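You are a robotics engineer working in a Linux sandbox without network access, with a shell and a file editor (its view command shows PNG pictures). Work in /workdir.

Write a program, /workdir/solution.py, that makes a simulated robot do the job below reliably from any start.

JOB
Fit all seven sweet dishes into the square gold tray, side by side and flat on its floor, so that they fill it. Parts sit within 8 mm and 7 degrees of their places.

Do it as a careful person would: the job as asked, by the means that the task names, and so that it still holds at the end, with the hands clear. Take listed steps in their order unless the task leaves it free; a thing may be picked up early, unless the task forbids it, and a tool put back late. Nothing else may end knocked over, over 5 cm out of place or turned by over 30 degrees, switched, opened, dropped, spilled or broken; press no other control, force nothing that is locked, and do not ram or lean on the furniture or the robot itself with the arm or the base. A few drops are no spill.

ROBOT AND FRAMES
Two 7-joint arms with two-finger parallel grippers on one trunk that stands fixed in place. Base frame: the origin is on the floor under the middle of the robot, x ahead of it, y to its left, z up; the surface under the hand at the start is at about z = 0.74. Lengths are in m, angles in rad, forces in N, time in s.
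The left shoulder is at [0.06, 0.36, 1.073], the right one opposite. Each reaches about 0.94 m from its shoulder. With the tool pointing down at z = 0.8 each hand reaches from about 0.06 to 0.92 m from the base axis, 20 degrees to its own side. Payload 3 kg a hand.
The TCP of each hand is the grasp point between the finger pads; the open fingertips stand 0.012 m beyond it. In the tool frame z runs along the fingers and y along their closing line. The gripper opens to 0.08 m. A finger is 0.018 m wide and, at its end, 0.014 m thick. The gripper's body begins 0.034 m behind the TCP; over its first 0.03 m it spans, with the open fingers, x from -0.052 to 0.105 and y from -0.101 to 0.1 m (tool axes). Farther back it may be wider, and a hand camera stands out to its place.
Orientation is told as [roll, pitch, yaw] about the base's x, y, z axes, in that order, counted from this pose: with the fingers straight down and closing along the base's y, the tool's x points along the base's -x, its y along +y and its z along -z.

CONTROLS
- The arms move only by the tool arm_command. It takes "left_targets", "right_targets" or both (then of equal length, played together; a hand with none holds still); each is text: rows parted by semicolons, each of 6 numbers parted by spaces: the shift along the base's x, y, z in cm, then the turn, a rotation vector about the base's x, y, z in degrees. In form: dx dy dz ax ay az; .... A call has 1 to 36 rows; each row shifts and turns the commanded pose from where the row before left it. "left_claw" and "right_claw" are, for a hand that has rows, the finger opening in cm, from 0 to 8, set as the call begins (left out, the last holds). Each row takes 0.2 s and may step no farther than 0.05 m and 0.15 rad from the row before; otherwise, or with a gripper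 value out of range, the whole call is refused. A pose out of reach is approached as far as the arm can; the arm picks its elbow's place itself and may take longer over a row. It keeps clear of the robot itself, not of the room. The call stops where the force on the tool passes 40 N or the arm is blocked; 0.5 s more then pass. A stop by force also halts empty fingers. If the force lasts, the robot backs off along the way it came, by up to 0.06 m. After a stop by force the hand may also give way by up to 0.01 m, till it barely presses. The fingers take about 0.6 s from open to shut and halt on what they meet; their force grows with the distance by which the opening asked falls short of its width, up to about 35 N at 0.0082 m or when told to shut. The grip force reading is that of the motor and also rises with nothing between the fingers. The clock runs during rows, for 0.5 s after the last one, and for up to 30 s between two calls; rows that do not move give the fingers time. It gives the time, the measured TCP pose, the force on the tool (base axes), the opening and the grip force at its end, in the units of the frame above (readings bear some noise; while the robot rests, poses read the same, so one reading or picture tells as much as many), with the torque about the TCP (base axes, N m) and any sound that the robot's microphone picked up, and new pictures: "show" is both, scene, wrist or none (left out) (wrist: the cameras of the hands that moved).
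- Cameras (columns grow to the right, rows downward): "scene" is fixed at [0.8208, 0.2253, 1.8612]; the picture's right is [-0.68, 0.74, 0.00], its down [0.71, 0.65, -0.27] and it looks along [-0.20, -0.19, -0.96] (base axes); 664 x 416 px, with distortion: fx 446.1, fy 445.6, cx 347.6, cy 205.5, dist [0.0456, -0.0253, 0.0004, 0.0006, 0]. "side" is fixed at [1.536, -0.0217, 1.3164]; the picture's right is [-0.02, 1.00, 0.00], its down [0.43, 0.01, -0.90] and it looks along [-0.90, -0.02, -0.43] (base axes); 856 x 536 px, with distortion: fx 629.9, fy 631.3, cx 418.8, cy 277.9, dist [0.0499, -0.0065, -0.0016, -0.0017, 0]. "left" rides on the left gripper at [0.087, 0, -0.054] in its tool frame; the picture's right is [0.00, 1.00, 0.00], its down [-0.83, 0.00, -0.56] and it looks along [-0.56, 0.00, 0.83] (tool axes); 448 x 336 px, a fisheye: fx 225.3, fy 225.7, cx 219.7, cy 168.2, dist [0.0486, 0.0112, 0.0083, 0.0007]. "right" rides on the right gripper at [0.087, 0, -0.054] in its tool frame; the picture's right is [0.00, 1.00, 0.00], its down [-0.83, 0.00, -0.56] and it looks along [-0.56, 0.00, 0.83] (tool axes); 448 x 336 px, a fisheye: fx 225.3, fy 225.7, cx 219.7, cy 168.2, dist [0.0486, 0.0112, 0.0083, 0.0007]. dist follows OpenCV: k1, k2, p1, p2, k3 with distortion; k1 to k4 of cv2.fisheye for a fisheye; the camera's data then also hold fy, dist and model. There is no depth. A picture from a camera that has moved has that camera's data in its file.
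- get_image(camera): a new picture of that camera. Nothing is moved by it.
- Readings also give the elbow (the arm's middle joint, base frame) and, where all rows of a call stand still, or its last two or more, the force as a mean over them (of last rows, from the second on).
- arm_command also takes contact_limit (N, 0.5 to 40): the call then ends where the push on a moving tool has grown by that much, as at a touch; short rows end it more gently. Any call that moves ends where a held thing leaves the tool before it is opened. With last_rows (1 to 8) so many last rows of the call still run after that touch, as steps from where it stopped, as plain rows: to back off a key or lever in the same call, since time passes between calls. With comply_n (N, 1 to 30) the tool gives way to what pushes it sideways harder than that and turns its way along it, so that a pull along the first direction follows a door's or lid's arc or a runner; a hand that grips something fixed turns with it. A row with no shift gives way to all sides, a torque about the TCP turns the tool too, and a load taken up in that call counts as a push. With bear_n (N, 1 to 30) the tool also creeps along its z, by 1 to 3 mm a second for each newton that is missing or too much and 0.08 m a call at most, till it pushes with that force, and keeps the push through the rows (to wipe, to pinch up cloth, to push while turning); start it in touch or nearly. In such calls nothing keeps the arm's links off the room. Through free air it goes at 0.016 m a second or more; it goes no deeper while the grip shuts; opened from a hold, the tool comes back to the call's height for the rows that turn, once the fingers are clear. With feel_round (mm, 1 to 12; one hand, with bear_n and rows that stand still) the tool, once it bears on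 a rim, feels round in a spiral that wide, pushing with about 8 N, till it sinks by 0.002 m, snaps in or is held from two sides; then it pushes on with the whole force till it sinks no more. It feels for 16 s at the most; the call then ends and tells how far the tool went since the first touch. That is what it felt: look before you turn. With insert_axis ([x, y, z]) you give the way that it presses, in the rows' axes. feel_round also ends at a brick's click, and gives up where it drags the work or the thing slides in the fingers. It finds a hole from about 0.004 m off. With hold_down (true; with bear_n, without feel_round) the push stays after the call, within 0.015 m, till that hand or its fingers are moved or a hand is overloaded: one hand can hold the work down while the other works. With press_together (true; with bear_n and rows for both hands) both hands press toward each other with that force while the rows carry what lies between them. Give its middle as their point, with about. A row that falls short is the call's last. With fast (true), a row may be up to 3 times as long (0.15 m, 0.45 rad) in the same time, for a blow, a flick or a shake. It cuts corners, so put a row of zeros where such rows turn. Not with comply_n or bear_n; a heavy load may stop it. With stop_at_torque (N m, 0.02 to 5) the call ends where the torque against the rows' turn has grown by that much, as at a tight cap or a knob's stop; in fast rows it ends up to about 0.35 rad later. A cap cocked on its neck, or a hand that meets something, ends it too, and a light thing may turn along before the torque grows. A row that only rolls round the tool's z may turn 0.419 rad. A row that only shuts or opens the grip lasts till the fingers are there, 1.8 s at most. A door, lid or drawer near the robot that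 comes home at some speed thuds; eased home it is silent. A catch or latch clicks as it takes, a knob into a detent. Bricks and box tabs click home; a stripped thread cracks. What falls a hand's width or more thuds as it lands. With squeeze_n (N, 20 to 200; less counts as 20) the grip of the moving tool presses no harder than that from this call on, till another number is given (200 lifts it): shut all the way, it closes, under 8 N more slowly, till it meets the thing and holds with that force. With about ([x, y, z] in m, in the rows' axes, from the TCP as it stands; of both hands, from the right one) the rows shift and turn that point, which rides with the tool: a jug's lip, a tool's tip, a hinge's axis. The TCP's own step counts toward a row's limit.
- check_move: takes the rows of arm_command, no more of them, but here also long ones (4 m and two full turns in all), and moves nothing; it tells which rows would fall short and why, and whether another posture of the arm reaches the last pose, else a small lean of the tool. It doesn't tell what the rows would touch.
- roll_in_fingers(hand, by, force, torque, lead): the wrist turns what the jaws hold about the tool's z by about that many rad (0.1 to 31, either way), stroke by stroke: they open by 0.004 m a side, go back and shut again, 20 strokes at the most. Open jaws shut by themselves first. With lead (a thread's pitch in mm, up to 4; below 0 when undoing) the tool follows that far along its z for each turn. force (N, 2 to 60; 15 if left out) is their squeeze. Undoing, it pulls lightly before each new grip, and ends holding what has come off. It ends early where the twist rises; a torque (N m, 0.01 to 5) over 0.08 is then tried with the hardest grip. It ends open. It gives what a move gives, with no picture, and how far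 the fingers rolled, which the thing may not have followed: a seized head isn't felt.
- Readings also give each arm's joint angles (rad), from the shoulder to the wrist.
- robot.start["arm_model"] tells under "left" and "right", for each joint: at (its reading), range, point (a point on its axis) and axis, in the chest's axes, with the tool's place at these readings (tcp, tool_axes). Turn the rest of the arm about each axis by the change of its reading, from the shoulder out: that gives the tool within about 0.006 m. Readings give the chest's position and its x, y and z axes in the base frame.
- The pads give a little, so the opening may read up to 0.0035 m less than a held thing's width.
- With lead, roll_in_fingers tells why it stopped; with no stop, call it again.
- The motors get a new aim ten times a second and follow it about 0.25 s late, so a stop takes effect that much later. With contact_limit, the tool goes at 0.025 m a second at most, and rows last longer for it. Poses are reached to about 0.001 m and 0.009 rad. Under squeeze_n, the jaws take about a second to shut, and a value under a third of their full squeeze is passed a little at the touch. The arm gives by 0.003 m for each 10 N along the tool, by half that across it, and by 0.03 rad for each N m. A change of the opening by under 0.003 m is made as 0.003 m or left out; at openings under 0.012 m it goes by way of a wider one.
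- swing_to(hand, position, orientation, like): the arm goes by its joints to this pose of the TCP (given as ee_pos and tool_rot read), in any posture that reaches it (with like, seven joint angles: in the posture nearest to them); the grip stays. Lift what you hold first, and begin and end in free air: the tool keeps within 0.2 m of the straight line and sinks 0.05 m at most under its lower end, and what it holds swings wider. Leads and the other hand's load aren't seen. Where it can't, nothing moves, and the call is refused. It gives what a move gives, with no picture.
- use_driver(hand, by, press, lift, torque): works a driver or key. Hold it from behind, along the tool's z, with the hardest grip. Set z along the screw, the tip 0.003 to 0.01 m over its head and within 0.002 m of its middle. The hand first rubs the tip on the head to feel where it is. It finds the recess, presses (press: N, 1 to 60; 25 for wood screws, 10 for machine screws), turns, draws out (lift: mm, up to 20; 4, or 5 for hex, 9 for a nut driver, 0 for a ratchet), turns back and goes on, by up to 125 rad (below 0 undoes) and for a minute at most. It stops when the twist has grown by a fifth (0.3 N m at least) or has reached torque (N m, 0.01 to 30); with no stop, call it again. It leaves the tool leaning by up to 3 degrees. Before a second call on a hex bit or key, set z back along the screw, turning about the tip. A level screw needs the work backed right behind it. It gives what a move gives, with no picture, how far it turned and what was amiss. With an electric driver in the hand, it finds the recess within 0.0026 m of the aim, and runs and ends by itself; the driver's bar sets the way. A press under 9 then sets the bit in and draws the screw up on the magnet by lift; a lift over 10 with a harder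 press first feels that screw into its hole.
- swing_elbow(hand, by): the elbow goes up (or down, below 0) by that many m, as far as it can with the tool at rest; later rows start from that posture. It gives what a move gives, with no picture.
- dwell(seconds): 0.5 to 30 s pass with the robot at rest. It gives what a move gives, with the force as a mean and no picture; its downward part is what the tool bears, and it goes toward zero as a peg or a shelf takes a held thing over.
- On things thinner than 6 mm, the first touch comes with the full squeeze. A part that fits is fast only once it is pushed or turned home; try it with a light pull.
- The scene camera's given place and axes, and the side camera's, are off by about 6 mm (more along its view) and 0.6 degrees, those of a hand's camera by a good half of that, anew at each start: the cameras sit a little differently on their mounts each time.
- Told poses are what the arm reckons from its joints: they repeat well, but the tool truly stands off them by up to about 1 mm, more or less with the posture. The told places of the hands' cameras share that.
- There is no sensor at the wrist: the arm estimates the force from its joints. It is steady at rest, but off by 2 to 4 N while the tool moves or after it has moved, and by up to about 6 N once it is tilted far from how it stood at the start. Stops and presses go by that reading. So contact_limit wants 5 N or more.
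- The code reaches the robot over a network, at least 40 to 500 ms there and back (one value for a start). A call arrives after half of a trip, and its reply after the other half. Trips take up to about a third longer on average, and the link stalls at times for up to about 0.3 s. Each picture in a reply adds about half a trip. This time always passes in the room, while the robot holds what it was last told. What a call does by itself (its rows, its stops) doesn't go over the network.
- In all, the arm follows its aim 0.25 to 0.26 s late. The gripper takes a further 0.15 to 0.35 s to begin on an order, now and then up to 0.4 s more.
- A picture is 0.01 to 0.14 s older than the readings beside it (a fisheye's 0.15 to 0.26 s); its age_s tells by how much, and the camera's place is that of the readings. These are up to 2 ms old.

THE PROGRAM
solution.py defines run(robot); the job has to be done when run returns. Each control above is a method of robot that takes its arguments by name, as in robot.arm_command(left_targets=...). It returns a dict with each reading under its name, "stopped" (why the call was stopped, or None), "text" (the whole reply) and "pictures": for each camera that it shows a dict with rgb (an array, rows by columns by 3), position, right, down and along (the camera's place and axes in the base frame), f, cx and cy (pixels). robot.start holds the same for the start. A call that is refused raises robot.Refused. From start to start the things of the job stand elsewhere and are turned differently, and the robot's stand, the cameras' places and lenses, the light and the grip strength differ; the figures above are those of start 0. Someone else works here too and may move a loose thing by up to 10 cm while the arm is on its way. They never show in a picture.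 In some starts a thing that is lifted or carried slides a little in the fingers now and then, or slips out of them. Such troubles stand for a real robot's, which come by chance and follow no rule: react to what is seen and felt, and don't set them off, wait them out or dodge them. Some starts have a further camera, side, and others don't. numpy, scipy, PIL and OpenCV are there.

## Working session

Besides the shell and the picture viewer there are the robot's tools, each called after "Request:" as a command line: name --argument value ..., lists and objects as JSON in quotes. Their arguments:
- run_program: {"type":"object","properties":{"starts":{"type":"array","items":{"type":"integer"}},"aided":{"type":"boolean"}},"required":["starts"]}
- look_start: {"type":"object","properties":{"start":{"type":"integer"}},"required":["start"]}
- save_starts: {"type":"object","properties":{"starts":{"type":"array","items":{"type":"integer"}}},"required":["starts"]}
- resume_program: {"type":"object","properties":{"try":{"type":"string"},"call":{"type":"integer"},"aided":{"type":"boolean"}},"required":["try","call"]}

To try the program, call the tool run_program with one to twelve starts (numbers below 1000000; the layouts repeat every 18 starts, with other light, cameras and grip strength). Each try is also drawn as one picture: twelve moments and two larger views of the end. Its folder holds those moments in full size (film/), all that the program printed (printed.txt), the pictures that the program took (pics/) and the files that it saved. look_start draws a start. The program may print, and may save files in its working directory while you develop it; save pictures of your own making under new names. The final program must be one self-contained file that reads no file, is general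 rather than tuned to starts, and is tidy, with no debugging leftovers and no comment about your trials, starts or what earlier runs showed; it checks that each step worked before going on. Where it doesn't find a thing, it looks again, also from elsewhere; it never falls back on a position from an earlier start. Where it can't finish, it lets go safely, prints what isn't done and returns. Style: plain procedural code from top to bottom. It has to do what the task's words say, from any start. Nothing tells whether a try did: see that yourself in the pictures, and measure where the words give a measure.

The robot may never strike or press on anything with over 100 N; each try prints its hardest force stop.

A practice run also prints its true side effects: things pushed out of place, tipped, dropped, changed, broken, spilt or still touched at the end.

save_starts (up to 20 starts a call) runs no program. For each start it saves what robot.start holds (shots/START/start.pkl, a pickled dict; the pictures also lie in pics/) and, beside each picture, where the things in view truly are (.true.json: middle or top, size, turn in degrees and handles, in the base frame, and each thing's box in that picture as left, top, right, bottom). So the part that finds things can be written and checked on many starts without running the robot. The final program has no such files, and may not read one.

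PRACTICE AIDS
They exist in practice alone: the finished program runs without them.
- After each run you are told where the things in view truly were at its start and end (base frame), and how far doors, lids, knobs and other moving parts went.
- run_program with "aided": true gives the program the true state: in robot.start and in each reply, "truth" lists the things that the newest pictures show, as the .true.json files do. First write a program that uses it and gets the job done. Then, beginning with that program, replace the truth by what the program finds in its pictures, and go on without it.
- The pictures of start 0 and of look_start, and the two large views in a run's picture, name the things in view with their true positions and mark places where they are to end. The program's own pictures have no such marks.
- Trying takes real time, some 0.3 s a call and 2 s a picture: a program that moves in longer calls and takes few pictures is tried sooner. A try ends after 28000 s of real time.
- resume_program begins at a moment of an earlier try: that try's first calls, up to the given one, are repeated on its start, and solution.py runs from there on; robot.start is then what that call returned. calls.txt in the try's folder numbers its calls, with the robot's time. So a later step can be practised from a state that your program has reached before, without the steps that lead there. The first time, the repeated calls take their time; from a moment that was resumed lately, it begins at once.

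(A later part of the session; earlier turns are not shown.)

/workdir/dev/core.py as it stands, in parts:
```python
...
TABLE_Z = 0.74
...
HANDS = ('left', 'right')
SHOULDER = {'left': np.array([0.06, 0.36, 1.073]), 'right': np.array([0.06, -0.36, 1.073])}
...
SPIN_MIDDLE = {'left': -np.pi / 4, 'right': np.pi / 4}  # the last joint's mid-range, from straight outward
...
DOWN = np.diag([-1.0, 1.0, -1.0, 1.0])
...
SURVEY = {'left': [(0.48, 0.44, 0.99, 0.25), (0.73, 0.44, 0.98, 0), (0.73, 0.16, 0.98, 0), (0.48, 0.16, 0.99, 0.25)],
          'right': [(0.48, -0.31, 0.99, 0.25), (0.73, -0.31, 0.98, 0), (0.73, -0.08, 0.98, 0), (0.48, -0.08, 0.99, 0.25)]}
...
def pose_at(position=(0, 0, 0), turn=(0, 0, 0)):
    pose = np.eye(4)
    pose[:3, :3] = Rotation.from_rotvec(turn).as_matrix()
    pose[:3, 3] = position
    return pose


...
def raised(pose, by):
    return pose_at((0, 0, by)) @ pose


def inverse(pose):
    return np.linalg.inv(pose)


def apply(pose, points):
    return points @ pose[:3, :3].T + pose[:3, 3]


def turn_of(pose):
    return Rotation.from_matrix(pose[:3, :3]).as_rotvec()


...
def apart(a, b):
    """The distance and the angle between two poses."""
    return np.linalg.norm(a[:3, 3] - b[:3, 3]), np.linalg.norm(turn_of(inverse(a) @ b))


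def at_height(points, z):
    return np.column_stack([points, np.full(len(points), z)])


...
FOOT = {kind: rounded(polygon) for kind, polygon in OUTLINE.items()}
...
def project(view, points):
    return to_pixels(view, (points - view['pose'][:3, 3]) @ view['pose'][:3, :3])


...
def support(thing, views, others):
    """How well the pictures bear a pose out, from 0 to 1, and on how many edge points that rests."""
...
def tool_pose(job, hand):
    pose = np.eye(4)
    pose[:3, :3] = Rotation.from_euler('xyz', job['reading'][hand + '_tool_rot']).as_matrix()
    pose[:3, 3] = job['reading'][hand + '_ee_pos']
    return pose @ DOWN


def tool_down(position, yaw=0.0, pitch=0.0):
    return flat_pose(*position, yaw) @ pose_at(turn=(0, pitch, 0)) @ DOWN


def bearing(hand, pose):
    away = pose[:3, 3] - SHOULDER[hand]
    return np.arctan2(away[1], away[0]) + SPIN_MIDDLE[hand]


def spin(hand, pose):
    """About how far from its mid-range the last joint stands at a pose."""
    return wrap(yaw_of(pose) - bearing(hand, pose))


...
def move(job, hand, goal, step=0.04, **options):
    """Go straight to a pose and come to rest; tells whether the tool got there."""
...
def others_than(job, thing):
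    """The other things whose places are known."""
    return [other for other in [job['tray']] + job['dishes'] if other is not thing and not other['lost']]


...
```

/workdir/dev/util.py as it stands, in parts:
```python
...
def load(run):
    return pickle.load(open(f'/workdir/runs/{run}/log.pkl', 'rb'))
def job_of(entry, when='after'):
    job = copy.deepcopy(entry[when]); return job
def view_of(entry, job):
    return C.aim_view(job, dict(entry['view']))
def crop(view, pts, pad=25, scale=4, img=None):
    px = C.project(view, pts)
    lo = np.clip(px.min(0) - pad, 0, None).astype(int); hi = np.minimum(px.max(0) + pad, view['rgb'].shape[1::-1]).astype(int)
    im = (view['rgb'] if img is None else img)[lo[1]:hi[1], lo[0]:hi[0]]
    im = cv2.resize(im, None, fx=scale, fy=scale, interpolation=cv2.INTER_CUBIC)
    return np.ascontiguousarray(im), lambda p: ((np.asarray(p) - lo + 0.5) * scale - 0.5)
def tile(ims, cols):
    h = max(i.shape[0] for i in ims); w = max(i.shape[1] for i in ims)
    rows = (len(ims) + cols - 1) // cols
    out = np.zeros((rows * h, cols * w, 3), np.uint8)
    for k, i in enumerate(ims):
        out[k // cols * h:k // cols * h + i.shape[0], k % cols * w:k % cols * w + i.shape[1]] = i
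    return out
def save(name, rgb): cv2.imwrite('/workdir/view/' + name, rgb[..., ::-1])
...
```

View /workdir/view/wall.png

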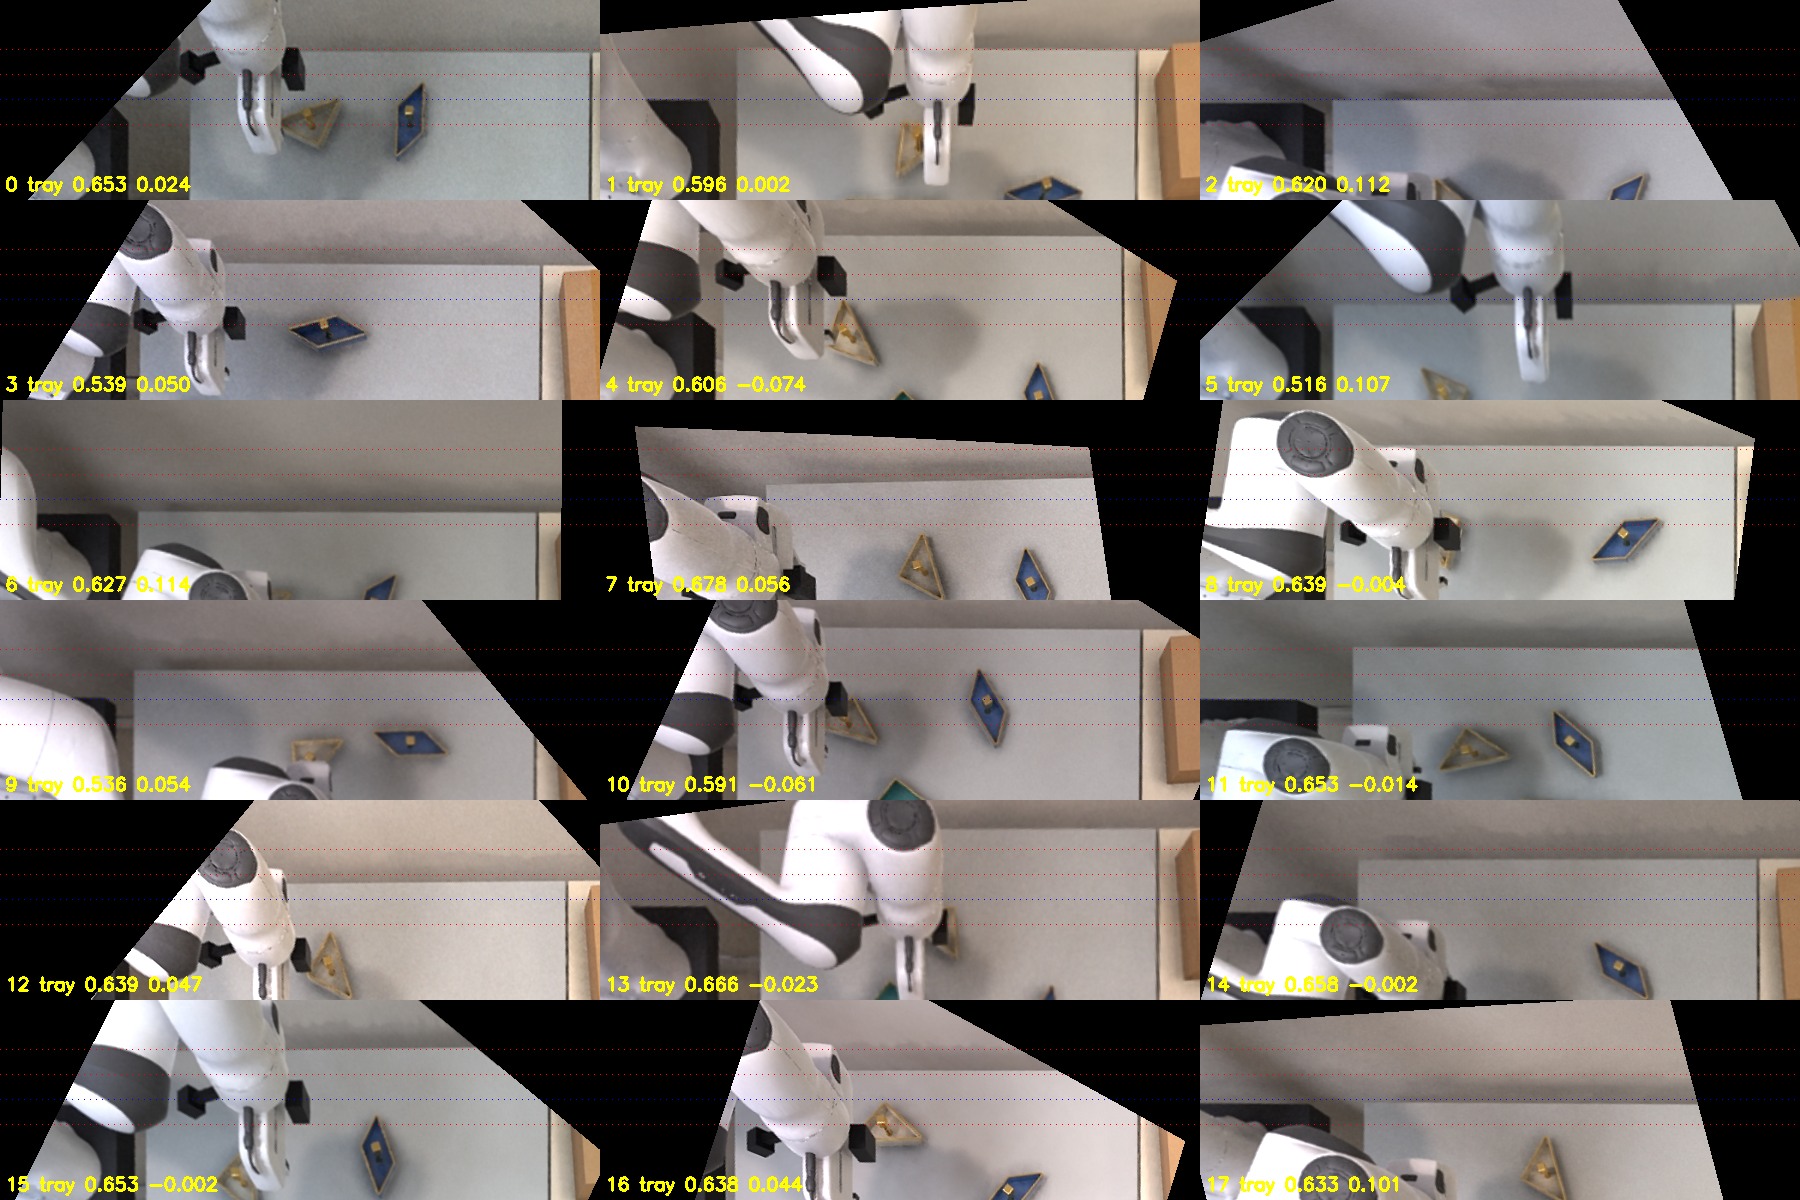

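```bash
cd /workdir && cat > dev/exp_elbow.py <<'E'

def swing(job, hand, goal, bias=0.3):
    side = 1 if hand == 'right' else -1
    like = [side * (bearing(hand, goal) - SPIN_MIDDLE[hand]) + bias, 0.3, -bias, 2.0, 0.1, 0.9, -side * spin(hand, goal) - np.pi / 4]
    try:
        job['reading'] = job['robot'].swing_to(hand=hand, position=goal[:3, 3].tolist(), orientation=Rotation.from_matrix((goal @ DOWN)[:3, :3]).as_euler('xyz').tolist(), like=[float(v) for v in like])
    except job['robot'].Refused as e:
        print('refused', e); return False
    job['aim'][hand] = goal
    return True

def run(robot):
    job = {'robot': robot, 'reading': robot.start, 'table': TABLE_Z, 'dishes': [], 'held': None}
    job['aim'] = {hand: tool_pose(job, hand) for hand in HANDS}
    def show(tag, hand='right'):
        r = job['reading']; e = np.array(r[hand + '_elbow']) - SHOULDER[hand]; a = np.array(r[hand + '_ee_pos']) - SHOULDER[hand]
        lat = (a[0] * e[1] - a[1] * e[0]) / np.hypot(*a[:2])
        err = tool_pose(job, hand) - job['aim'][hand]
        print(tag, 't', r['t'], 'elbow', r[hand + '_elbow'], 'lat %.3f' % lat, 'q', r[hand + '_joint angles'], np.round(err[:3, 3] * 1000, 1), '%.2f' % np.degrees(apart(tool_pose(job, hand), job['aim'][hand])[1]), r['stopped'])
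    show('start')
    swing(job, 'left', tool_down((0.42, 0.45, 1.0))); show('left park', 'left'); print(job['reading']['text'][:200].replace('\n', '|'))
    for x, y, z, pitch in SURVEY['right']:
        swing(job, 'right', tool_down((x, y, z), 0, pitch)); show('  sweep')
        move(job, 'right', job['aim']['right']); show('     rest')
    for x in (0.48, 0.44):
        swing(job, 'right', tool_down((x, -0.3, 0.98))); show('park')
    for pos, yaw, pitch in (((0.6, -0.3), 2.8, 0), ((0.6, -0.3), -1.6, 0), ((0.36, -0.2), 1.0, 0), ((0.36, -0.2), -1.2, 0), ((0.86, -0.15), 0.3, -0.3), ((0.45, -0.3), 3.0, 0), ((0.8, -0.3), 2.0, 0)):
        goal = tool_down((*pos, 0.90), yaw, pitch)
        swing(job, 'right', goal); show('above %s %.1f' % (pos, yaw))
        move(job, 'right', raised(goal, -0.06)); show('     down')
        move(job, 'right', tool_down((0.62, 0.1, 0.87), 1.4 - yaw / 2)); show('     tray')
    swing(job, 'right', tool_down((0.46, -0.3, 0.98))); show('park')
    for pos, yaw, pitch in (((0.6, 0.1), -2.8, 0), ((0.78, 0.45), 1.5, 0), ((0.4, 0.5), -2.0, 0)):
        goal = tool_down((*pos, 0.90), yaw, pitch)
        swing(job, 'left', goal); show('above %s %.1f' % (pos, yaw), 'left')
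        move(job, 'left', raised(goal, -0.03)); show('     down', 'left')
E
cat dev/core.py dev/exp_elbow.py > solution.py
```

```text
(no output)
```

Request:
run_program --starts '[6]' --aided true

```text
start 6: the program ran to its end; ended at 111 s after 39 calls; force stops 0; side effects: none; picture: runs/010_start6/film.png
truly, at the start (base frame, m): gold sweet tray middle [0.627, 0.114, 0.751], turned -1.0 degrees; large teal dish middle [0.562, 0.345, 0.767], turned 6.0 degrees; large teal dish middle [0.536, -0.099, 0.767], turned 165.0 degrees; cream dish middle [0.458, -0.308, 0.767], turned 139.0 degrees; slanted blue dish middle [0.697, -0.302, 0.767], turned -73.0 degrees; small pink dish middle [0.715, 0.365, 0.767], turned 55.0 degrees; square yellow dish middle [0.703, 0.552, 0.767], turned 28.0 degrees; small pink dish middle [0.531, 0.572, 0.767], turned 116.0 degrees
truly, at the end (base frame, m): gold sweet tray middle [0.627, 0.114, 0.751], turned -1.0 degrees; large teal dish middle [0.562, 0.345, 0.767], turned 6.0 degrees; large teal dish middle [0.536, -0.099, 0.767], turned 165.0 degrees; cream dish middle [0.458, -0.308, 0.767], turned 139.0 degrees; slanted blue dish middle [0.697, -0.302, 0.767], turned -73.0 degrees; small pink dish middle [0.715, 0.365, 0.767], turned 55.0 degrees; square yellow dish middle [0.703, 0.552, 0.767], turned 28.0 degrees; small pink dish middle [0.531, 0.572, 0.767], turned 116.0 degrees
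6, -0.068, 0.656, 2.913, 0.141, 0.284, 1.593] [-0.4 -0.1  0.2] 0.13 None
     tray t 60.2 elbow [0.3459, -0.2691, 1.2011] lat -0.111 q [0.105, 0.984, 0.824, 1.398, -0.756, 1.093, -0.944] [-0.2 -0.1 -0.3] 0.16 None
above (0.86, -0.15) 0.3 t 62.7 elbow [0.3571, -0.2831, 1.1859] lat -0.001 q [0.251, 0.962, 0.003, 1.117, 0.023, 0.764, -0.063] [ 0.  -0.3 -0.4] 0.21 None
     down t 64.2 elbow [0.366, -0.281, 1.155] lat -0.001 q [0.251, 1.063, 0.005, 1.093, 0.021, 0.688, -0.065] [ 0.   0.  -0.1] 0.25 None
     tray t 67.2 elbow [0.294, -0.2049, 1.24] lat -0.029 q [0.52, 0.785, 0.218, 1.442, -0.194, 0.932, -0.461] [-0.4  0.   0.1] 0.20 None
above (0.45, -0.3) 3.0 t 71.4 elbow [0.101, -0.354, 1.397] lat -0.000 q [0.154, -0.129, -0.002, 2.74, 0.002, 0.531, -2.848] [ 0.2 -0.2  0.5] 0.16 None
     down t 73.0 elbow [0.1621, -0.344, 1.383] lat 0.000 q [0.155, 0.066, -0.002, 2.744, 0.003, 0.333, -2.848] [-0.5 -0.2 -0.2] 0.12 None
     tray t 78.8 elbow [0.249, -0.1491, 1.2359] lat 0.043 q [0.93, 0.803, -0.316, 1.435, 0.278, 0.948, 0.641] [-0.1  0.3  0.1] 0.08 None
above (0.8, -0.3) 2.0 t 83.2 elbow [0.3419, -0.344, 1.2361] lat -0.007 q [0.042, 0.792, 0.052, 1.326, -0.044, 1.021, -1.897] [-0.2 -0.3 -0.3] 0.23 None
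     down t 84.8 elbow [0.3562, -0.3429, 1.21] lat -0.007 q [0.04, 0.883, 0.054, 1.33, -0.052, 0.929, -1.892] [-0.3 -0.2  0. ] 0.13 None
     tray t 88.3 elbow [0.2629, -0.166, 1.2401] lat 0.021 q [0.808, 0.782, -0.157, 1.436, 0.138, 0.934, 0.216] [ 0.2 -0.  -0.1] 0.00 None
park t 91.3 elbow [0.0431, -0.3428, 1.3989] lat 0.020 q [-0.047, -0.305, 0.199, 2.651, 0.087, 0.791, 0.084] [-0.4  0.1  0.1] 0.11 None
above (0.6, 0.1) -2.8 t 95.2 elbow [0.2241, 0.2549, 1.3349] lat -0.023 q [0.661, 0.387, -0.22, 2.026, 0.12, 0.742, -2.429] [ 0.2 -0.4 -0.4] 0.20 None
     down t 96.6 elbow [0.236, 0.2478, 1.3239] lat -0.025 q [0.646, 0.442, -0.201, 2.033, 0.136, 0.681, -2.438] [-0.1  0.   0. ] 0.21 None
above (0.78, 0.45) 1.5 t 102.6 elbow [0.332, 0.384, 1.2511] lat -0.010 q [-0.065, 0.738, -0.079, 1.422, 0.061, 0.988, 1.339] [-0.1  0.1 -0.1] 0.38 None
     down t 104.0 elbow [0.3389, 0.3839, 1.2401] lat -0.011 q [-0.063, 0.778, -0.079, 1.436, 0.068, 0.93, 1.34] [-0.4  0.1 -0.1] 0.10 None
above (0.4, 0.5) -2.0 t 109.6 elbow [0.0451, 0.437, 1.3901] lat 0.077 q [0.419, -0.3, -0.899, 2.81, -0.452, 0.565, -2.068] [-0.2 -0.4 -0.4] 0.29 None
     down t 111.0 elbow [0.0874, 0.423, 1.392] lat 0.048 q [0.513, -0.168, -0.979, 2.822, -0.342, 0.433, -2.149] [-0.3 -0.4  0.1] 0.13 None
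```

```bash
cd /workdir && cat runs/010_start6/printed.txt | cut -c1-230
```

```text
start t 0.0 elbow [0.1161, -0.333, 1.394] lat 0.002 q [0.339, -0.065, 0.082, 2.168, 0.007, 1.038, 0.417] [0. 0. 0.] 0.00 None
left park t 1.4 elbow [-0.0001, 0.34, 1.393] lat -0.005 q [-0.279, -0.452, 0.035, 2.728, 0.024, 0.862, -0.264] [-0.6  0.3  0.2] 0.24 None
t: 1.4|left_ee_pos: [0.4194, 0.4503, 1.0002]|left_tool_rot: [-0.002, -0.003, 0.002]|left_wrist_force: [-2.3, -0.4, 0.8]|left_torque: [-0.15, -0.48, -0.12]|left_width: 0.0802|left_grasp_force: 0.1|left
  sweep t 3.0 elbow [0.1019, -0.3589, 1.3969] lat -0.004 q [0.19, -0.126, -0.08, 2.398, 0.021, 1.119, 0.098] [ 0.1  0.3 -0.1] 0.13 None
     rest t 4.4 elbow [0.1019, -0.3589, 1.3969] lat -0.004 q [0.19, -0.127, -0.08, 2.398, 0.019, 1.119, 0.099] [-0.1 -0.1  0. ] 0.06 None
  sweep t 6.5 elbow [0.2731, -0.3361, 1.3191] lat 0.008 q [0.145, 0.463, -0.084, 1.667, 0.047, 1.014, 0.047] [ 0.5 -0.5 -0.5] 0.16 None
     rest t 7.9 elbow [0.273, -0.336, 1.32] lat 0.008 q [0.147, 0.461, -0.084, 1.67, 0.045, 1.011, 0.047] [ 0.1 -0.3 -0.3] 0.15 None
  sweep t 9.4 elbow [0.2959, -0.26, 1.276] lat 0.001 q [0.403, 0.646, -0.003, 1.363, -0.003, 1.136, 0.4] [-0.6  1.8  0.6] 0.42 None
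     rest t 10.8 elbow [0.295, -0.261, 1.277] lat 0.001 q [0.398, 0.642, -0.002, 1.37, 0.002, 1.131, 0.396] [-0.4 -0.1  0.5] 0.00 None
  sweep t 13.0 elbow [0.1491, -0.2999, 1.3808] lat 0.001 q [0.754, 0.082, -0.211, 2.152, 0.162, 1.124, 0.454] [-0.5  0.1  0.3] 0.36 None
     rest t 14.4 elbow [0.1498, -0.299, 1.3812] lat 0.001 q [0.754, 0.086, -0.211, 2.15, 0.164, 1.127, 0.454] [-0.2  0.1  0.1] 0.14 None
park t 16.7 elbow [0.0641, -0.349, 1.3989] lat 0.010 q [0.009, -0.239, 0.133, 2.59, 0.051, 0.791, 0.099] [-0.2 -0.3  0.3] 0.31 None
park t 18.1 elbow [0.019, -0.318, 1.3938] lat 0.048 q [-0.225, -0.387, 0.394, 2.705, 0.209, 0.808, -0.005] [0.3 0.  0.2] 0.31 None
above (0.6, -0.3) 2.8 t 22.7 elbow [0.213, -0.336, 1.36] lat 0.007 q [0.208, 0.241, -0.096, 2.246, 0.037, 0.656, -2.716] [-0.6  0.5 -0.1] 0.06 None
     down t 24.3 elbow [0.2491, -0.33, 1.3378] lat 0.009 q [0.19, 0.372, -0.075, 2.246, 0.054, 0.525, -2.728] [-0.1 -0.2 -0.2] 0.04 None
     tray t 29.5 elbow [0.2392, -0.137, 1.2311] lat 0.058 q [1.018, 0.831, -0.436, 1.426, 0.387, 0.974, 0.485] [-0.3  0.2  0.1] 0.13 None
above (0.6, -0.3) -1.6 t 32.1 elbow [0.2088, -0.3001, 1.357] lat 0.043 q [0.649, 0.279, -0.538, 2.239, 0.23, 0.674, 1.55] [-0.1 -0.5  0.2] 0.11 None
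     down t 33.6 elbow [0.243, -0.2811, 1.332] lat 0.058 q [0.592, 0.415, -0.461, 2.236, 0.349, 0.557, 1.466] [-0.1 -0.2  0. ] 0.04 None
     tray t 40.4 elbow [0.3051, -0.2179, 1.2361] lat -0.046 q [0.429, 0.805, 0.337, 1.435, -0.293, 0.951, -1.36] [-0.4  0.1  0.3] 0.14 None
above (0.36, -0.2) 1.0 t 44.5 elbow [0.096, -0.4279, 1.3899] lat -0.077 q [1.175, -0.333, -0.796, 2.794, -0.585, 0.618, -0.166] [39.8 -3.  17.3] 6.55 stopped (right hand): the arm was blocked (forearm on something outside); the co
     down t 46.0 elbow [0.1301, -0.348, 1.3921] lat -0.019 q [1.265, -0.065, -0.874, 2.82, -0.426, 0.344, -0.264] [29.5 -1.9 13.1] 4.95 None
     tray t 49.2 elbow [0.2461, -0.1311, 1.213] lat 0.067 q [1.025, 0.899, -0.503, 1.3, 0.361, 1.031, -0.436] [22.1 -1.7  9.7] 3.81 None
above (0.36, -0.2) -1.2 t 52.8 elbow [0.0242, -0.315, 1.3939] lat 0.057 q [0.0, -0.328, 0.574, 2.899, 0.342, 0.545, 1.454] [0.1 0.  0.3] 0.26 None
     down t 54.4 elbow [0.1102, -0.3159, 1.3929] lat 0.015 q [-0.126, -0.068, 0.656, 2.913, 0.141, 0.284, 1.593] [-0.4 -0.1  0.2] 0.13 None
     tray t 60.2 elbow [0.3459, -0.2691, 1.2011] lat -0.111 q [0.105, 0.984, 0.824, 1.398, -0.756, 1.093, -0.944] [-0.2 -0.1 -0.3] 0.16 None
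above (0.86, -0.15) 0.3 t 62.7 elbow [0.3571, -0.2831, 1.1859] lat -0.001 q [0.251, 0.962, 0.003, 1.117, 0.023, 0.764, -0.063] [ 0.  -0.3 -0.4] 0.21 None
     down t 64.2 elbow [0.366, -0.281, 1.155] lat -0.001 q [0.251, 1.063, 0.005, 1.093, 0.021, 0.688, -0.065] [ 0.   0.  -0.1] 0.25 None
     tray t 67.2 elbow [0.294, -0.2049, 1.24] lat -0.029 q [0.52, 0.785, 0.218, 1.442, -0.194, 0.932, -0.461] [-0.4  0.   0.1] 0.20 None
above (0.45, -0.3) 3.0 t 71.4 elbow [0.101, -0.354, 1.397] lat -0.000 q [0.154, -0.129, -0.002, 2.74, 0.002, 0.531, -2.848] [ 0.2 -0.2  0.5] 0.16 None
     down t 73.0 elbow [0.1621, -0.344, 1.383] lat 0.000 q [0.155, 0.066, -0.002, 2.744, 0.003, 0.333, -2.848] [-0.5 -0.2 -0.2] 0.12 None
     tray t 78.8 elbow [0.249, -0.1491, 1.2359] lat 0.043 q [0.93, 0.803, -0.316, 1.435, 0.278, 0.948, 0.641] [-0.1  0.3  0.1] 0.08 None
above (0.8, -0.3) 2.0 t 83.2 elbow [0.3419, -0.344, 1.2361] lat -0.007 q [0.042, 0.792, 0.052, 1.326, -0.044, 1.021, -1.897] [-0.2 -0.3 -0.3] 0.23 None
     down t 84.8 elbow [0.3562, -0.3429, 1.21] lat -0.007 q [0.04, 0.883, 0.054, 1.33, -0.052, 0.929, -1.892] [-0.3 -0.2  0. ] 0.13 None
     tray t 88.3 elbow [0.2629, -0.166, 1.2401] lat 0.021 q [0.808, 0.782, -0.157, 1.436, 0.138, 0.934, 0.216] [ 0.2 -0.  -0.1] 0.00 None
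park t 91.3 elbow [0.0431, -0.3428, 1.3989] lat 0.020 q [-0.047, -0.305, 0.199, 2.651, 0.087, 0.791, 0.084] [-0.4  0.1  0.1] 0.11 None
above (0.6, 0.1) -2.8 t 95.2 elbow [0.2241, 0.2549, 1.3349] lat -0.023 q [0.661, 0.387, -0.22, 2.026, 0.12, 0.742, -2.429] [ 0.2 -0.4 -0.4] 0.20 None
     down t 96.6 elbow [0.236, 0.2478, 1.3239] lat -0.025 q [0.646, 0.442, -0.201, 2.033, 0.136, 0.681, -2.438] [-0.1  0.   0. ] 0.21 None
above (0.78, 0.45) 1.5 t 102.6 elbow [0.332, 0.384, 1.2511] lat -0.010 q [-0.065, 0.738, -0.079, 1.422, 0.061, 0.988, 1.339] [-0.1  0.1 -0.1] 0.38 None
     down t 104.0 elbow [0.3389, 0.3839, 1.2401] lat -0.011 q [-0.063, 0.778, -0.079, 1.436, 0.068, 0.93, 1.34] [-0.4  0.1 -0.1] 0.10 None
above (0.4, 0.5) -2.0 t 109.6 elbow [0.0451, 0.437, 1.3901] lat 0.077 q [0.419, -0.3, -0.899, 2.81, -0.452, 0.565, -2.068] [-0.2 -0.4 -0.4] 0.29 None
     down t 111.0 elbow [0.0874, 0.423, 1.392] lat 0.048 q [0.513, -0.168, -0.979, 2.822, -0.342, 0.433, -2.149] [-0.3 -0.4  0.1] 0.13 None
```

```bash
cd /workdir && python3 - <<'E'
import pickle
st=pickle.load(open('shots/6/start.pkl','rb'))
import pprint; pprint.pprint(st['arm_model'],width=200,compact=True)
E
```

```text
{'left': {'at': [0.05952, -0.43616, 0.0658, 2.49058, 0.03159, 1.08437, 0.10594],
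          'axis': [[0.0, 0.0, -1.0], [0.0595, 0.9982, 0.0], [0.4217, -0.0252, -0.9064], [0.1188, 0.9925, 0.0278], [-0.8802, 0.0924, 0.4655], [0.1043, 0.9945, -0.0001], [-0.0022, 0.0004, 1.0]],
          'point': [[0.06, 0.36, 0.0], [0.06, 0.36, 0.0], [-0.0733, 0.3679, 0.2864], [0.0009, 0.3581, 0.3212], [0.3768, 0.316, 0.2154], [0.3768, 0.316, 0.2154], [0.4646, 0.3068, 0.1086]],
          'range': [[-2.86234, 2.86234], [-1.72788, 1.72788], [-2.86234, 2.86234], [0.10472, 3.03687], [-2.86234, 2.86234], [-0.57596, 3.12414], [-3.64774, 2.07694]],
          'slides': [False, False, False, False, False, False, False],
          'tcp': [0.4648, 0.3068, 0.0086],
          'tool_axes': [[-1.0, -0.0014, -0.0022], [-0.0014, 1.0, -0.0004], [0.0022, -0.0004, -1.0]]},
 'right': {'at': [0.33807, -0.06458, 0.08186, 2.16718, 0.00698, 1.03934, 0.41731],
           'axis': [[0.0, 0.0, 1.0], [-0.3317, 0.9434, 0.0], [-0.0609, -0.0214, 0.9979], [-0.4076, 0.9132, -0.0053], [0.7881, 0.3488, -0.5072], [-0.4044, 0.9146, 0.0007], [-0.0007, 0.0005, -1.0]],
           'point': [[0.06, -0.36, 0.0], [0.06, -0.36, 0.0], [0.0407, -0.3668, 0.3153], [0.1159, -0.3332, 0.3207], [0.4566, -0.1818, 0.197], [0.4566, -0.1818, 0.197], [0.537, -0.1462, 0.09]],
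           'range': [[-2.86234, 2.86234], [-1.72788, 1.72788], [-2.86234, 2.86234], [0.10472, 3.03687], [-2.86234, 2.86234], [-0.57596, 3.12414], [-3.64774, 2.07694]],
           'slides': [False, False, False, False, False, False, False],
           'tcp': [0.537, -0.1462, -0.01],
           'tool_axes': [[-1.0, 0.0011, 0.0007], [0.0011, 1.0, 0.0005], [-0.0007, 0.0005, -1.0]]}}
```

```bash
cd /workdir && python3 - <<'E'
s=open('dev/exp_elbow.py').read()
old=s[s.index("def swing("):s.index("    try:")]
new='''from scipy.optimize import least_squares
def arm_at(job, hand, angles):
    """The tool's pose and the elbow's place at these joint angles."""
    model = job['robot'].start['arm_model'][hand]
    pose = pose_at(job['robot'].start['chest position'])
    for joint, (angle, at, point, axis) in enumerate(zip(angles, model['at'], model['point'], model['axis'])):
        pose = pose @ pose_at(point, np.multiply(axis, angle - at)) @ pose_at(np.negative(point))
        if joint == 3:
            elbow = apply(pose, np.array(point))
    return pose @ pose_at(model['tcp'], Rotation.from_matrix(np.transpose(model['tool_axes'])).as_rotvec()), elbow


def posture(job, hand, goal, inward=0.03):
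    side = 1 if hand == 'right' else -1
    heading = bearing(hand, goal) - SPIN_MIDDLE[hand]
    def errors(angles):
        pose, elbow = arm_at(job, hand, angles)
        aside = side * (elbow - SHOULDER[hand]) @ (-np.sin(heading), np.cos(heading), 0)
        return [*(pose - goal)[:3, 3], *turn_of(pose @ inverse(goal)), 0.1 * (aside - inward)]
    low, high = np.transpose(job['robot'].start['arm_model'][hand]['range'])
    guess = np.clip([side * heading, 0.3, 0, 2.0, 0, 0.9, -side * spin(hand, goal) - np.pi / 4], low + 0.06, high - 0.06)
    r = least_squares(errors, guess, bounds=(low + 0.05, high - 0.05))
    print('   like', np.round(r.x, 2), np.round(arm_at(job, hand, r.x)[1], 3), '%.4f' % np.abs(r.fun).max(), r.nfev)
    return r.x

def swing(job, hand, goal):
    like = posture(job, hand, goal)
'''
s=s.replace(old,new)
s=s.replace("        move(job, 'right', job['aim']['right']); show('     rest')\n","")
open('dev/exp_elbow.py','w').write(s)
E
cat dev/core.py dev/exp_elbow.py > solution.py
```

```text
(no output)
```

Request:
run_program --starts '[6]' --aided true

```text
start 6: the program ran to its end; ended at 111 s after 35 calls; force stops 0; side effects: none; picture: runs/011_start6/film.png
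truly, at the start (base frame, m): gold sweet tray middle [0.627, 0.114, 0.751], turned -1.0 degrees; large teal dish middle [0.562, 0.345, 0.767], turned 6.0 degrees; large teal dish middle [0.536, -0.099, 0.767], turned 165.0 degrees; cream dish middle [0.458, -0.308, 0.767], turned 139.0 degrees; slanted blue dish middle [0.697, -0.302, 0.767], turned -73.0 degrees; small pink dish middle [0.715, 0.365, 0.767], turned 55.0 degrees; square yellow dish middle [0.703, 0.552, 0.767], turned 28.0 degrees; small pink dish middle [0.531, 0.572, 0.767], turned 116.0 degrees
truly, at the end (base frame, m): gold sweet tray middle [0.627, 0.114, 0.751], turned -1.0 degrees; large teal dish middle [0.562, 0.345, 0.767], turned 6.0 degrees; large teal dish middle [0.536, -0.099, 0.767], turned 165.0 degrees; cream dish middle [0.458, -0.308, 0.767], turned 139.0 degrees; slanted blue dish middle [0.697, -0.302, 0.767], turned -73.0 degrees; small pink dish middle [0.715, 0.365, 0.767], turned 55.0 degrees; square yellow dish middle [0.703, 0.552, 0.767], turned 28.0 degrees; small pink dish middle [0.531, 0.572, 0.767], turned 116.0 degrees
0.09 None
     tray t 66.3 elbow [0.2711, -0.1761, 1.241] lat 0.008 q [0.737, 0.777, -0.063, 1.438, 0.052, 0.93, -0.59] [-0.1  0.3  0. ] 0.13 None
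   like [-0.44 -0.15  0.62  2.74  0.18  0.54 -2.97] [ 0.096 -0.324  1.395] 0.0000 17
above (0.45, -0.3) 3.0 t 70.5 elbow [0.0969, -0.3269, 1.3959] lat 0.027 q [-0.389, -0.148, 0.571, 2.737, 0.154, 0.534, -2.958] [ 0.2 -0.2  0.2] 0.20 None
     down t 72.1 elbow [0.1639, -0.3599, 1.3829] lat -0.016 q [-0.431, 0.077, 0.555, 2.742, -0.131, 0.337, -2.754] [ 0.1 -0.1  0.3] 0.12 None
     tray t 77.9 elbow [0.2829, -0.19, 1.2408] lat -0.010 q [0.63, 0.777, 0.075, 1.436, -0.065, 0.934, 0.819] [-0.5  0.  -0.1] 0.25 None
   like [ 0.26  0.81 -0.25  1.32  0.21  1.04 -2.02] [ 0.34  -0.307  1.233] 0.0000 10
above (0.8, -0.3) 2.0 t 82.7 elbow [0.3409, -0.306, 1.231] lat 0.031 q [0.265, 0.817, -0.26, 1.309, 0.218, 1.047, -2.028] [ 0.5 -0.4 -0.4] 0.31 None
     down t 84.3 elbow [0.353, -0.305, 1.2049] lat 0.031 q [0.25, 0.904, -0.234, 1.314, 0.223, 0.953, -2.032] [-0.1 -0.1 -0.3] 0.15 None
     tray t 87.9 elbow [0.236, -0.1341, 1.2299] lat 0.063 q [1.037, 0.836, -0.461, 1.429, 0.412, 0.97, 0.075] [-0.2  0.3 -0.1] 0.13 None
   like [-0.15 -0.31  0.3   2.65  0.13  0.79  0.05] [ 0.042 -0.332  1.398] 0.0000 13
park t 90.9 elbow [0.042, -0.333, 1.3979] lat 0.029 q [-0.141, -0.311, 0.298, 2.651, 0.133, 0.792, 0.045] [ 0.   0.2 -0.3] 0.32 None
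   like [ 0.72  0.39 -0.28  2.03  0.16  0.74 -2.46] [0.22  0.249 1.335] 0.0000 13
above (0.6, 0.1) -2.8 t 94.7 elbow [0.223, 0.254, 1.3349] lat -0.025 q [0.674, 0.386, -0.234, 2.03, 0.127, 0.738, -2.435] [-0.1  0.1 -0.5] 0.17 None
     down t 96.1 elbow [0.235, 0.2471, 1.324] lat -0.026 q [0.658, 0.442, -0.215, 2.035, 0.143, 0.679, -2.445] [-0.1  0.2 -0.1] 0.12 None
   like [ 0.06  0.75 -0.24  1.42  0.19  0.99  1.27] [0.334 0.364 1.25 ] 0.0000 13
above (0.78, 0.45) 1.5 t 102.2 elbow [0.335, 0.3618, 1.2488] lat -0.032 q [0.066, 0.754, -0.253, 1.419, 0.208, 1.0, 1.271] [0.  0.1 0. ] 0.40 None
     down t 103.5 elbow [0.342, 0.3631, 1.2371] lat -0.032 q [0.061, 0.796, -0.244, 1.426, 0.218, 0.949, 1.264] [-0.2  0.2  0.1] 0.25 None
   like [-0.78 -0.22  0.43  2.82  0.18  0.53 -2.52] [0.087 0.339 1.398] 0.0000 17
above (0.4, 0.5) -2.0 t 109.6 elbow [0.085, 0.3442, 1.3978] lat -0.024 q [-0.71, -0.215, 0.351, 2.822, 0.15, 0.525, -2.496] [-0.2 -0.5 -0.1] 0.20 None
     down t 111.0 elbow [0.112, 0.3669, 1.395] lat -0.013 q [-0.728, -0.106, 0.36, 2.829, 0.098, 0.414, -2.457] [ 0.2  0.  -0.3] 0.15 None
```

```bash
cd /workdir && cat runs/011_start6/printed.txt | cut -c1-200 | head -44
```

```text
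start t 0.0 elbow [0.1161, -0.333, 1.394] lat 0.002 q [0.339, -0.065, 0.082, 2.168, 0.007, 1.038, 0.417] [0. 0. 0.] 0.00 None
   like [-0.45 -0.46  0.21  2.72  0.12  0.87 -0.34] [0.007 0.316 1.392] 0.0000 12
left park t 1.7 elbow [0.0059, 0.316, 1.392] lat -0.030 q [-0.443, -0.459, 0.202, 2.726, 0.12, 0.867, -0.335] [-0.3  0.1  0. ] 0.17 None
t: 1.7|left_ee_pos: [0.4197, 0.4501, 1.0]|left_tool_rot: [-0.002, -0.001, 0.002]|left_wrist_force: [-0.4, -1.7, 2.7]|left_torque: [0.07, -0.33, -0.01]|left_width: 0.0802|left_grasp_force: 0.1|left_joi
   like [-0.55 -0.16  0.65  2.4   0.13  1.13  0.01] [ 0.099 -0.325  1.395] 0.0000 14
  sweep t 4.2 elbow [0.099, -0.3248, 1.395] lat 0.030 q [-0.548, -0.159, 0.646, 2.396, 0.126, 1.126, 0.012] [-0.1 -0.4  0.3] 0.11 None
   like [ 0.32  0.48 -0.29  1.66  0.16  1.02 -0.02] [ 0.272 -0.314  1.317] 0.0000 14
  sweep t 6.9 elbow [0.2722, -0.3141, 1.3172] lat 0.030 q [0.319, 0.48, -0.286, 1.66, 0.15, 1.028, -0.016] [ 0.3  0.6 -0.3] 0.25 None
   like [ 0.6   0.66 -0.28  1.36  0.19  1.14  0.3 ] [ 0.285 -0.234  1.273] 0.0000 13
  sweep t 9.1 elbow [0.2861, -0.2351, 1.2741] lat 0.028 q [0.586, 0.661, -0.262, 1.363, 0.175, 1.143, 0.305] [-0.4 -0.7 -0.7] 0.18 None
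   like [ 1.48  0.15 -0.96  2.14  0.27  1.15  0.38] [ 0.135 -0.274  1.379] 0.0000 21
  sweep t 12.4 elbow [0.135, -0.271, 1.3778] lat 0.032 q [1.503, 0.155, -0.981, 2.14, 0.271, 1.157, 0.375] [-0.1 -0.1  0. ] 0.34 None
   like [-0.23 -0.25  0.38  2.59  0.13  0.79  0.04] [ 0.062 -0.329  1.398] 0.0000 14
park t 16.2 elbow [0.0619, -0.329, 1.398] lat 0.030 q [-0.236, -0.255, 0.382, 2.59, 0.136, 0.794, 0.04] [-0.4  0.   0. ] 0.28 None
   like [-0.09 -0.37  0.26  2.71  0.13  0.8   0.06] [ 0.021 -0.336  1.396] 0.0000 13
park t 17.5 elbow [0.0207, -0.3371, 1.3961] lat 0.029 q [-0.08, -0.372, 0.246, 2.709, 0.127, 0.798, 0.061] [0.  0.2 0.1] 0.16 None
   like [ 0.5   0.26 -0.39  2.24  0.16  0.67 -2.8 ] [ 0.211 -0.313  1.359] 0.0000 9
above (0.6, -0.3) 2.8 t 22.3 elbow [0.2121, -0.3199, 1.3588] lat 0.023 q [0.415, 0.253, -0.304, 2.238, 0.122, 0.67, -2.773] [0.2 0.1 0. ] 0.31 None
     down t 23.9 elbow [0.2459, -0.304, 1.336] lat 0.035 q [0.415, 0.387, -0.291, 2.241, 0.215, 0.539, -2.838] [-0.1  0.   0.2] 0.12 None
     tray t 29.3 elbow [0.2211, -0.115, 1.2171] lat 0.087 q [1.159, 0.901, -0.642, 1.408, 0.583, 1.028, 0.391] [-0.3  0.2 -0.3] 0.23 None
   like [ 0.5   0.26 -0.39  2.24  0.16  0.67  1.6 ] [ 0.211 -0.313  1.359] 0.0000 10
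above (0.6, -0.3) -1.6 t 31.9 elbow [0.2109, -0.3139, 1.3591] lat 0.029 q [0.487, 0.257, -0.375, 2.243, 0.157, 0.661, 1.595] [-0.4 -0.4  0. ] 0.27 None
     down t 33.5 elbow [0.2452, -0.3002, 1.335] lat 0.039 q [0.45, 0.393, -0.325, 2.239, 0.244, 0.541, 1.534] [ 0.2 -0.2 -0.1] 0.23 None
     tray t 40.3 elbow [0.3131, -0.2279, 1.232] lat -0.059 q [0.358, 0.827, 0.433, 1.431, -0.382, 0.965, -1.312] [-0.1 -0.   0.3] 0.20 None
   like [ 0.21 -0.3   0.32  2.91  0.19  0.53 -0.64] [ 0.037 -0.338  1.398] 0.0000 15
above (0.36, -0.2) 1.0 t 43.7 elbow [0.0351, -0.3368, 1.3982] lat 0.032 q [0.199, -0.304, 0.342, 2.909, 0.206, 0.522, -0.649] [-0.2  0.3  0.3] 0.48 None
     down t 45.3 elbow [0.1138, -0.322, 1.393] lat 0.008 q [0.134, -0.058, 0.379, 2.913, 0.08, 0.281, -0.562] [-0.4  0.5  0.1] 0.12 None
     tray t 48.5 elbow [0.302, -0.2141, 1.2371] lat -0.041 q [0.456, 0.799, 0.302, 1.435, -0.269, 0.951, -0.07] [-0.4 -0.6 -0. ] 0.20 None
   like [ 0.21 -0.3   0.32  2.91  0.19  0.53  1.56] [ 0.037 -0.338  1.398] 0.0000 15
above (0.36, -0.2) -1.2 t 51.9 elbow [0.037, -0.3376, 1.3979] lat 0.031 q [0.209, -0.298, 0.326, 2.906, 0.183, 0.522, 1.567] [ 0.4  0.  -0.3] 0.27 None
     down t 53.4 elbow [0.1141, -0.322, 1.3931] lat 0.008 q [0.14, -0.058, 0.37, 2.913, 0.061, 0.281, 1.651] [-0.1  0.2  0.3] 0.20 None
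     tray t 59.2 elbow [0.3309, -0.2501, 1.2182] lat -0.087 q [0.218, 0.897, 0.637, 1.414, -0.579, 1.021, -1.021] [ 0.3 -0.4 -0.4] 0.12 None
   like [ 0.43  0.98 -0.27  1.11  0.32  0.79 -0.19] [ 0.349 -0.253  1.182] 0.0000 16
above (0.86, -0.15) 0.3 t 61.7 elbow [0.349, -0.2548, 1.183] lat 0.028 q [0.415, 0.979, -0.255, 1.112, 0.305, 0.782, -0.182] [-0.2 -0.1  0.1] 0.29 None
     down t 63.3 elbow [0.3591, -0.2539, 1.1519] lat 0.027 q [0.4, 1.077, -0.232, 1.087, 0.311, 0.705, -0.188] [ 0.1 -0.2  0.1] 0.09 None
     tray t 66.3 elbow [0.2711, -0.1761, 1.241] lat 0.008 q [0.737, 0.777, -0.063, 1.438, 0.052, 0.93, -0.59] [-0.1  0.3  0. ] 0.13 None
   like [-0.44 -0.15  0.62  2.74  0.18  0.54 -2.97] [ 0.096 -0.324  1.395] 0.0000 17
above (0.45, -0.3) 3.0 t 70.5 elbow [0.0969, -0.3269, 1.3959] lat 0.027 q [-0.389, -0.148, 0.571, 2.737, 0.154, 0.534, -2.958] [ 0.2 -0.2  0.2] 0.20 None
     down t 72.1 elbow [0.1639, -0.3599, 1.3829] lat -0.016 q [-0.431, 0.077, 0.555, 2.742, -0.131, 0.337, -2.754] [ 0.1 -0.1  0.3] 0.12 None
     tray t 77.9 elbow [0.2829, -0.19, 1.2408] lat -0.010 q [0.63, 0.777, 0.075, 1.436, -0.065, 0.934, 0.819] [-0.5  0.  -0.1] 0.25 None
   like [ 0.26  0.81 -0.25  1.32  0.21  1.04 -2.02] [ 0.34  -0.307  1.233] 0.0000 10
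above (0.8, -0.3) 2.0 t 82.7 elbow [0.3409, -0.306, 1.231] lat 0.031 q [0.265, 0.817, -0.26, 1.309, 0.218, 1.047, -2.028] [ 0.5 -0.4 -0.4] 0.31 None
     down t 84.3 elbow [0.353, -0.305, 1.2049] lat 0.031 q [0.25, 0.904, -0.234, 1.314, 0.223, 0.953, -2.032] [-0.1 -0.1 -0.3] 0.15 None
     tray t 87.9 elbow [0.236, -0.1341, 1.2299] lat 0.063 q [1.037, 0.836, -0.461, 1.429, 0.412, 0.97, 0.075] [-0.2  0.3 -0.1] 0.13 None
```

```bash
cd /workdir && grep -n -B4 -A6 "0.2565" runs/008_start*/printed.txt | cut -c1-200 | head -50
```

```text
runs/008_start12/printed.txt-263-search 1.0s small False (0.2569 -0.2000 0.7396 yaw -45.9 tilt 0.0) sup 0.00
runs/008_start12/printed.txt-264-  look 121 views_of right t 716.3
runs/008_start12/printed.txt-265-  look 122 views_of right t 720.2
runs/008_start12/printed.txt-266-  look 123 views_of right t 723.9
runs/008_start12/printed.txt:267:search 2.4s small True (0.2565 -0.2020 0.7396 yaw -45.0 tilt 0.0) sup 0.60
runs/008_start12/printed.txt-268-  check: right hand would fall short: row 2, 4 (row 2: joint 4 at its end (1 is at the shoulder); short by 0.009 m and 0.017 rad; another posture of the arm reaches th
runs/008_start12/printed.txt-269-choose_grasp 0.1s small goals 1 {'cost': 0.34, 'hand': 'left', 'quarter': 3.0, 'pitch': 0.0, 'roll': 0.0}
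runs/008_start12/printed.txt-270-  look 132 pick left t 767.0
runs/008_start12/printed.txt-271-    confirm small False 0.34 n 108 d [0. 0. 0.] 0.0
runs/008_start12/printed.txt-272-The small dish is no longer seen where it was.
runs/008_start12/printed.txt:273:bring 0.2s === small seated False lost True (0.2565 -0.2020 0.7396 yaw -45.0 tilt 0.0)
runs/008_start12/printed.txt-274-  look 133 views_of right t 777.2
runs/008_start12/printed.txt-275-  look 134 views_of right t 780.9
runs/008_start12/printed.txt:276:search 0.9s small False (0.2565 -0.2020 0.7396 yaw -45.0 tilt 0.0) sup 0.00
runs/008_start12/printed.txt-277-  look 135 views_of right t 786.5
runs/008_start12/printed.txt-278-  look 136 views_of right t 790.2
runs/008_start12/printed.txt-279-  look 137 views_of right t 793.9
runs/008_start12/printed.txt-280-search 2.3s small True (0.2564 -0.2020 0.7396 yaw -45.0 tilt 0.0) sup 0.68
runs/008_start12/printed.txt-281-  check: right hand would fall short: row 2, 4 (row 2: joint 4 at its end (1 is at the shoulder); short by 0.009 m and 0.017 rad; another posture of the arm reaches th
runs/008_start12/printed.txt-282-choose_grasp 0.1s small goals 1 {'cost': 0.34, 'hand': 'left', 'quarter': 3.0, 'pitch': 0.0, 'roll': 0.0}
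--
runs/008_start12/printed.txt-302-search 0.9s small False (0.6435 0.0106 0.7476 yaw 6.2 tilt 0.0) sup 0.00
runs/008_start12/printed.txt-303-  look 165 views_of left t 927.2
runs/008_start12/printed.txt-304-  look 166 views_of left t 931.1
runs/008_start12/printed.txt-305-  look 167 views_of left t 935.0
runs/008_start12/printed.txt:306:search 2.6s small True (0.2565 -0.2020 0.7396 yaw -45.5 tilt 0.0) sup 0.75
runs/008_start12/printed.txt-307-  check: right hand would fall short: row 2, 4 (row 2: joint 4 at its end (1 is at the shoulder); short by 0.009 m and 0.017 rad; another posture of the arm reaches th
runs/008_start12/printed.txt-308-  move right t 969.3 FAILED err [ 9.8 21.4 -7.3] 1.14 deg at [0.3598, -0.3086, 1.0427] F [-0.9, 0.1, -0.6] w 0.0319 ['stopped in row 9 (right hand): the arm was blocke
runs/008_start12/printed.txt-309-choose_grasp 0.2s small goals 1 {'cost': 0.34, 'hand': 'left', 'quarter': 3.0, 'pitch': 0.0, 'roll': 0.0}
runs/008_start12/printed.txt-310-  look 176 pick left t 977.9
runs/008_start12/printed.txt-311-    confirm small False 0.19 n 108 d [0. 0. 0.] 0.0
runs/008_start12/printed.txt-312-The small dish is no longer seen where it was.
runs/008_start12/printed.txt:313:bring 0.2s === small seated False lost True (0.2565 -0.2020 0.7396 yaw -45.5 tilt 0.0)
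runs/008_start12/printed.txt-314-  look 177 views_of right t 988.1
runs/008_start12/printed.txt-315-  look 178 views_of right t 992.0
runs/008_start12/printed.txt:316:search 1.0s small False (0.2565 -0.2020 0.7396 yaw -45.5 tilt 0.0) sup 0.00
runs/008_start12/printed.txt-317-  look 179 views_of right t 997.9
runs/008_start12/printed.txt-318-  look 180 views_of right t 1001.8
runs/008_start12/printed.txt-319-  look 181 views_of right t 1005.7
runs/008_start12/printed.txt:320:search 2.6s small True (0.2565 -0.2000 0.7396 yaw -45.2 tilt 0.0) sup 0.77
runs/008_start12/printed.txt-321-  check: right hand would fall short: row 2, 3, 4 (row 2: the arm would meet the robot's body; short by 0.024 m and 0.07 rad; another posture of the arm reaches the la
runs/008_start12/printed.txt-322-choose_grasp 0.1s small goals 1 {'cost': 0.34, 'hand': 'left', 'quarter': 3.0, 'pitch': 0.0, 'roll': 0.0}
runs/008_start12/printed.txt-323-  look 190 pick left t 1049.2
runs/008_start12/printed.txt-324-    confirm small False 0.30 n 108 d [0. 0. 0.] -0.0
runs/008_start12/printed.txt-325-The small dish is no longer seen where it was.
runs/008_start12/printed.txt:326:bring 0.2s === small seated False lost True (0.2565 -0.2000 0.7396 yaw -45.2 tilt 0.0)
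runs/008_start12/printed.txt-327-  look 191 views_of right t 1059.4
runs/008_start12/printed.txt-328-  look 192 views_of right t 1063.3
runs/008_start12/printed.txt:329:search 0.9s small False (0.2565 -0.2000 0.7396 yaw -45.2 tilt 0.0) sup 0.00
runs/008_start12/printed.txt-330-  look 193 views_of right t 1068.9
```

```bash
cd /workdir && cat > dev/t_fp.py <<'E'
from util import *
L=load('008_start12')
ks=list(range(179,190))
job=job_of(L[189],'after'); views=[view_of(L[k],job) for k in ks]
d=[d for d in job['dishes'] if d['pose'][0,3]<0.3][0]
ims=[]
for v in views:
    s=C.support(d,[v],C.others_than(job,d))
    if s[1]>20:
        print(v['camera'],s); 
        pts=C.apply(d['pose'],C.at_height(C.FOOT['large'],0.025))
        im,f=crop(v,pts,10,3)
        for p in f(C.project(v,C.apply(d['pose'],C.at_height(C.FOOT['small'],0.025)))): cv2.circle(im,tuple(p.round().astype(int)),2,(255,0,0),-1)
        ims.append(im)
save('ov.png',tile(ims,3))
E
cd dev && python3 t_fp.py
```

```text
right (0.04763000460193281, 106)
right (0.033562643318740884, 117)
right (0.17481203007518797, 105)
```

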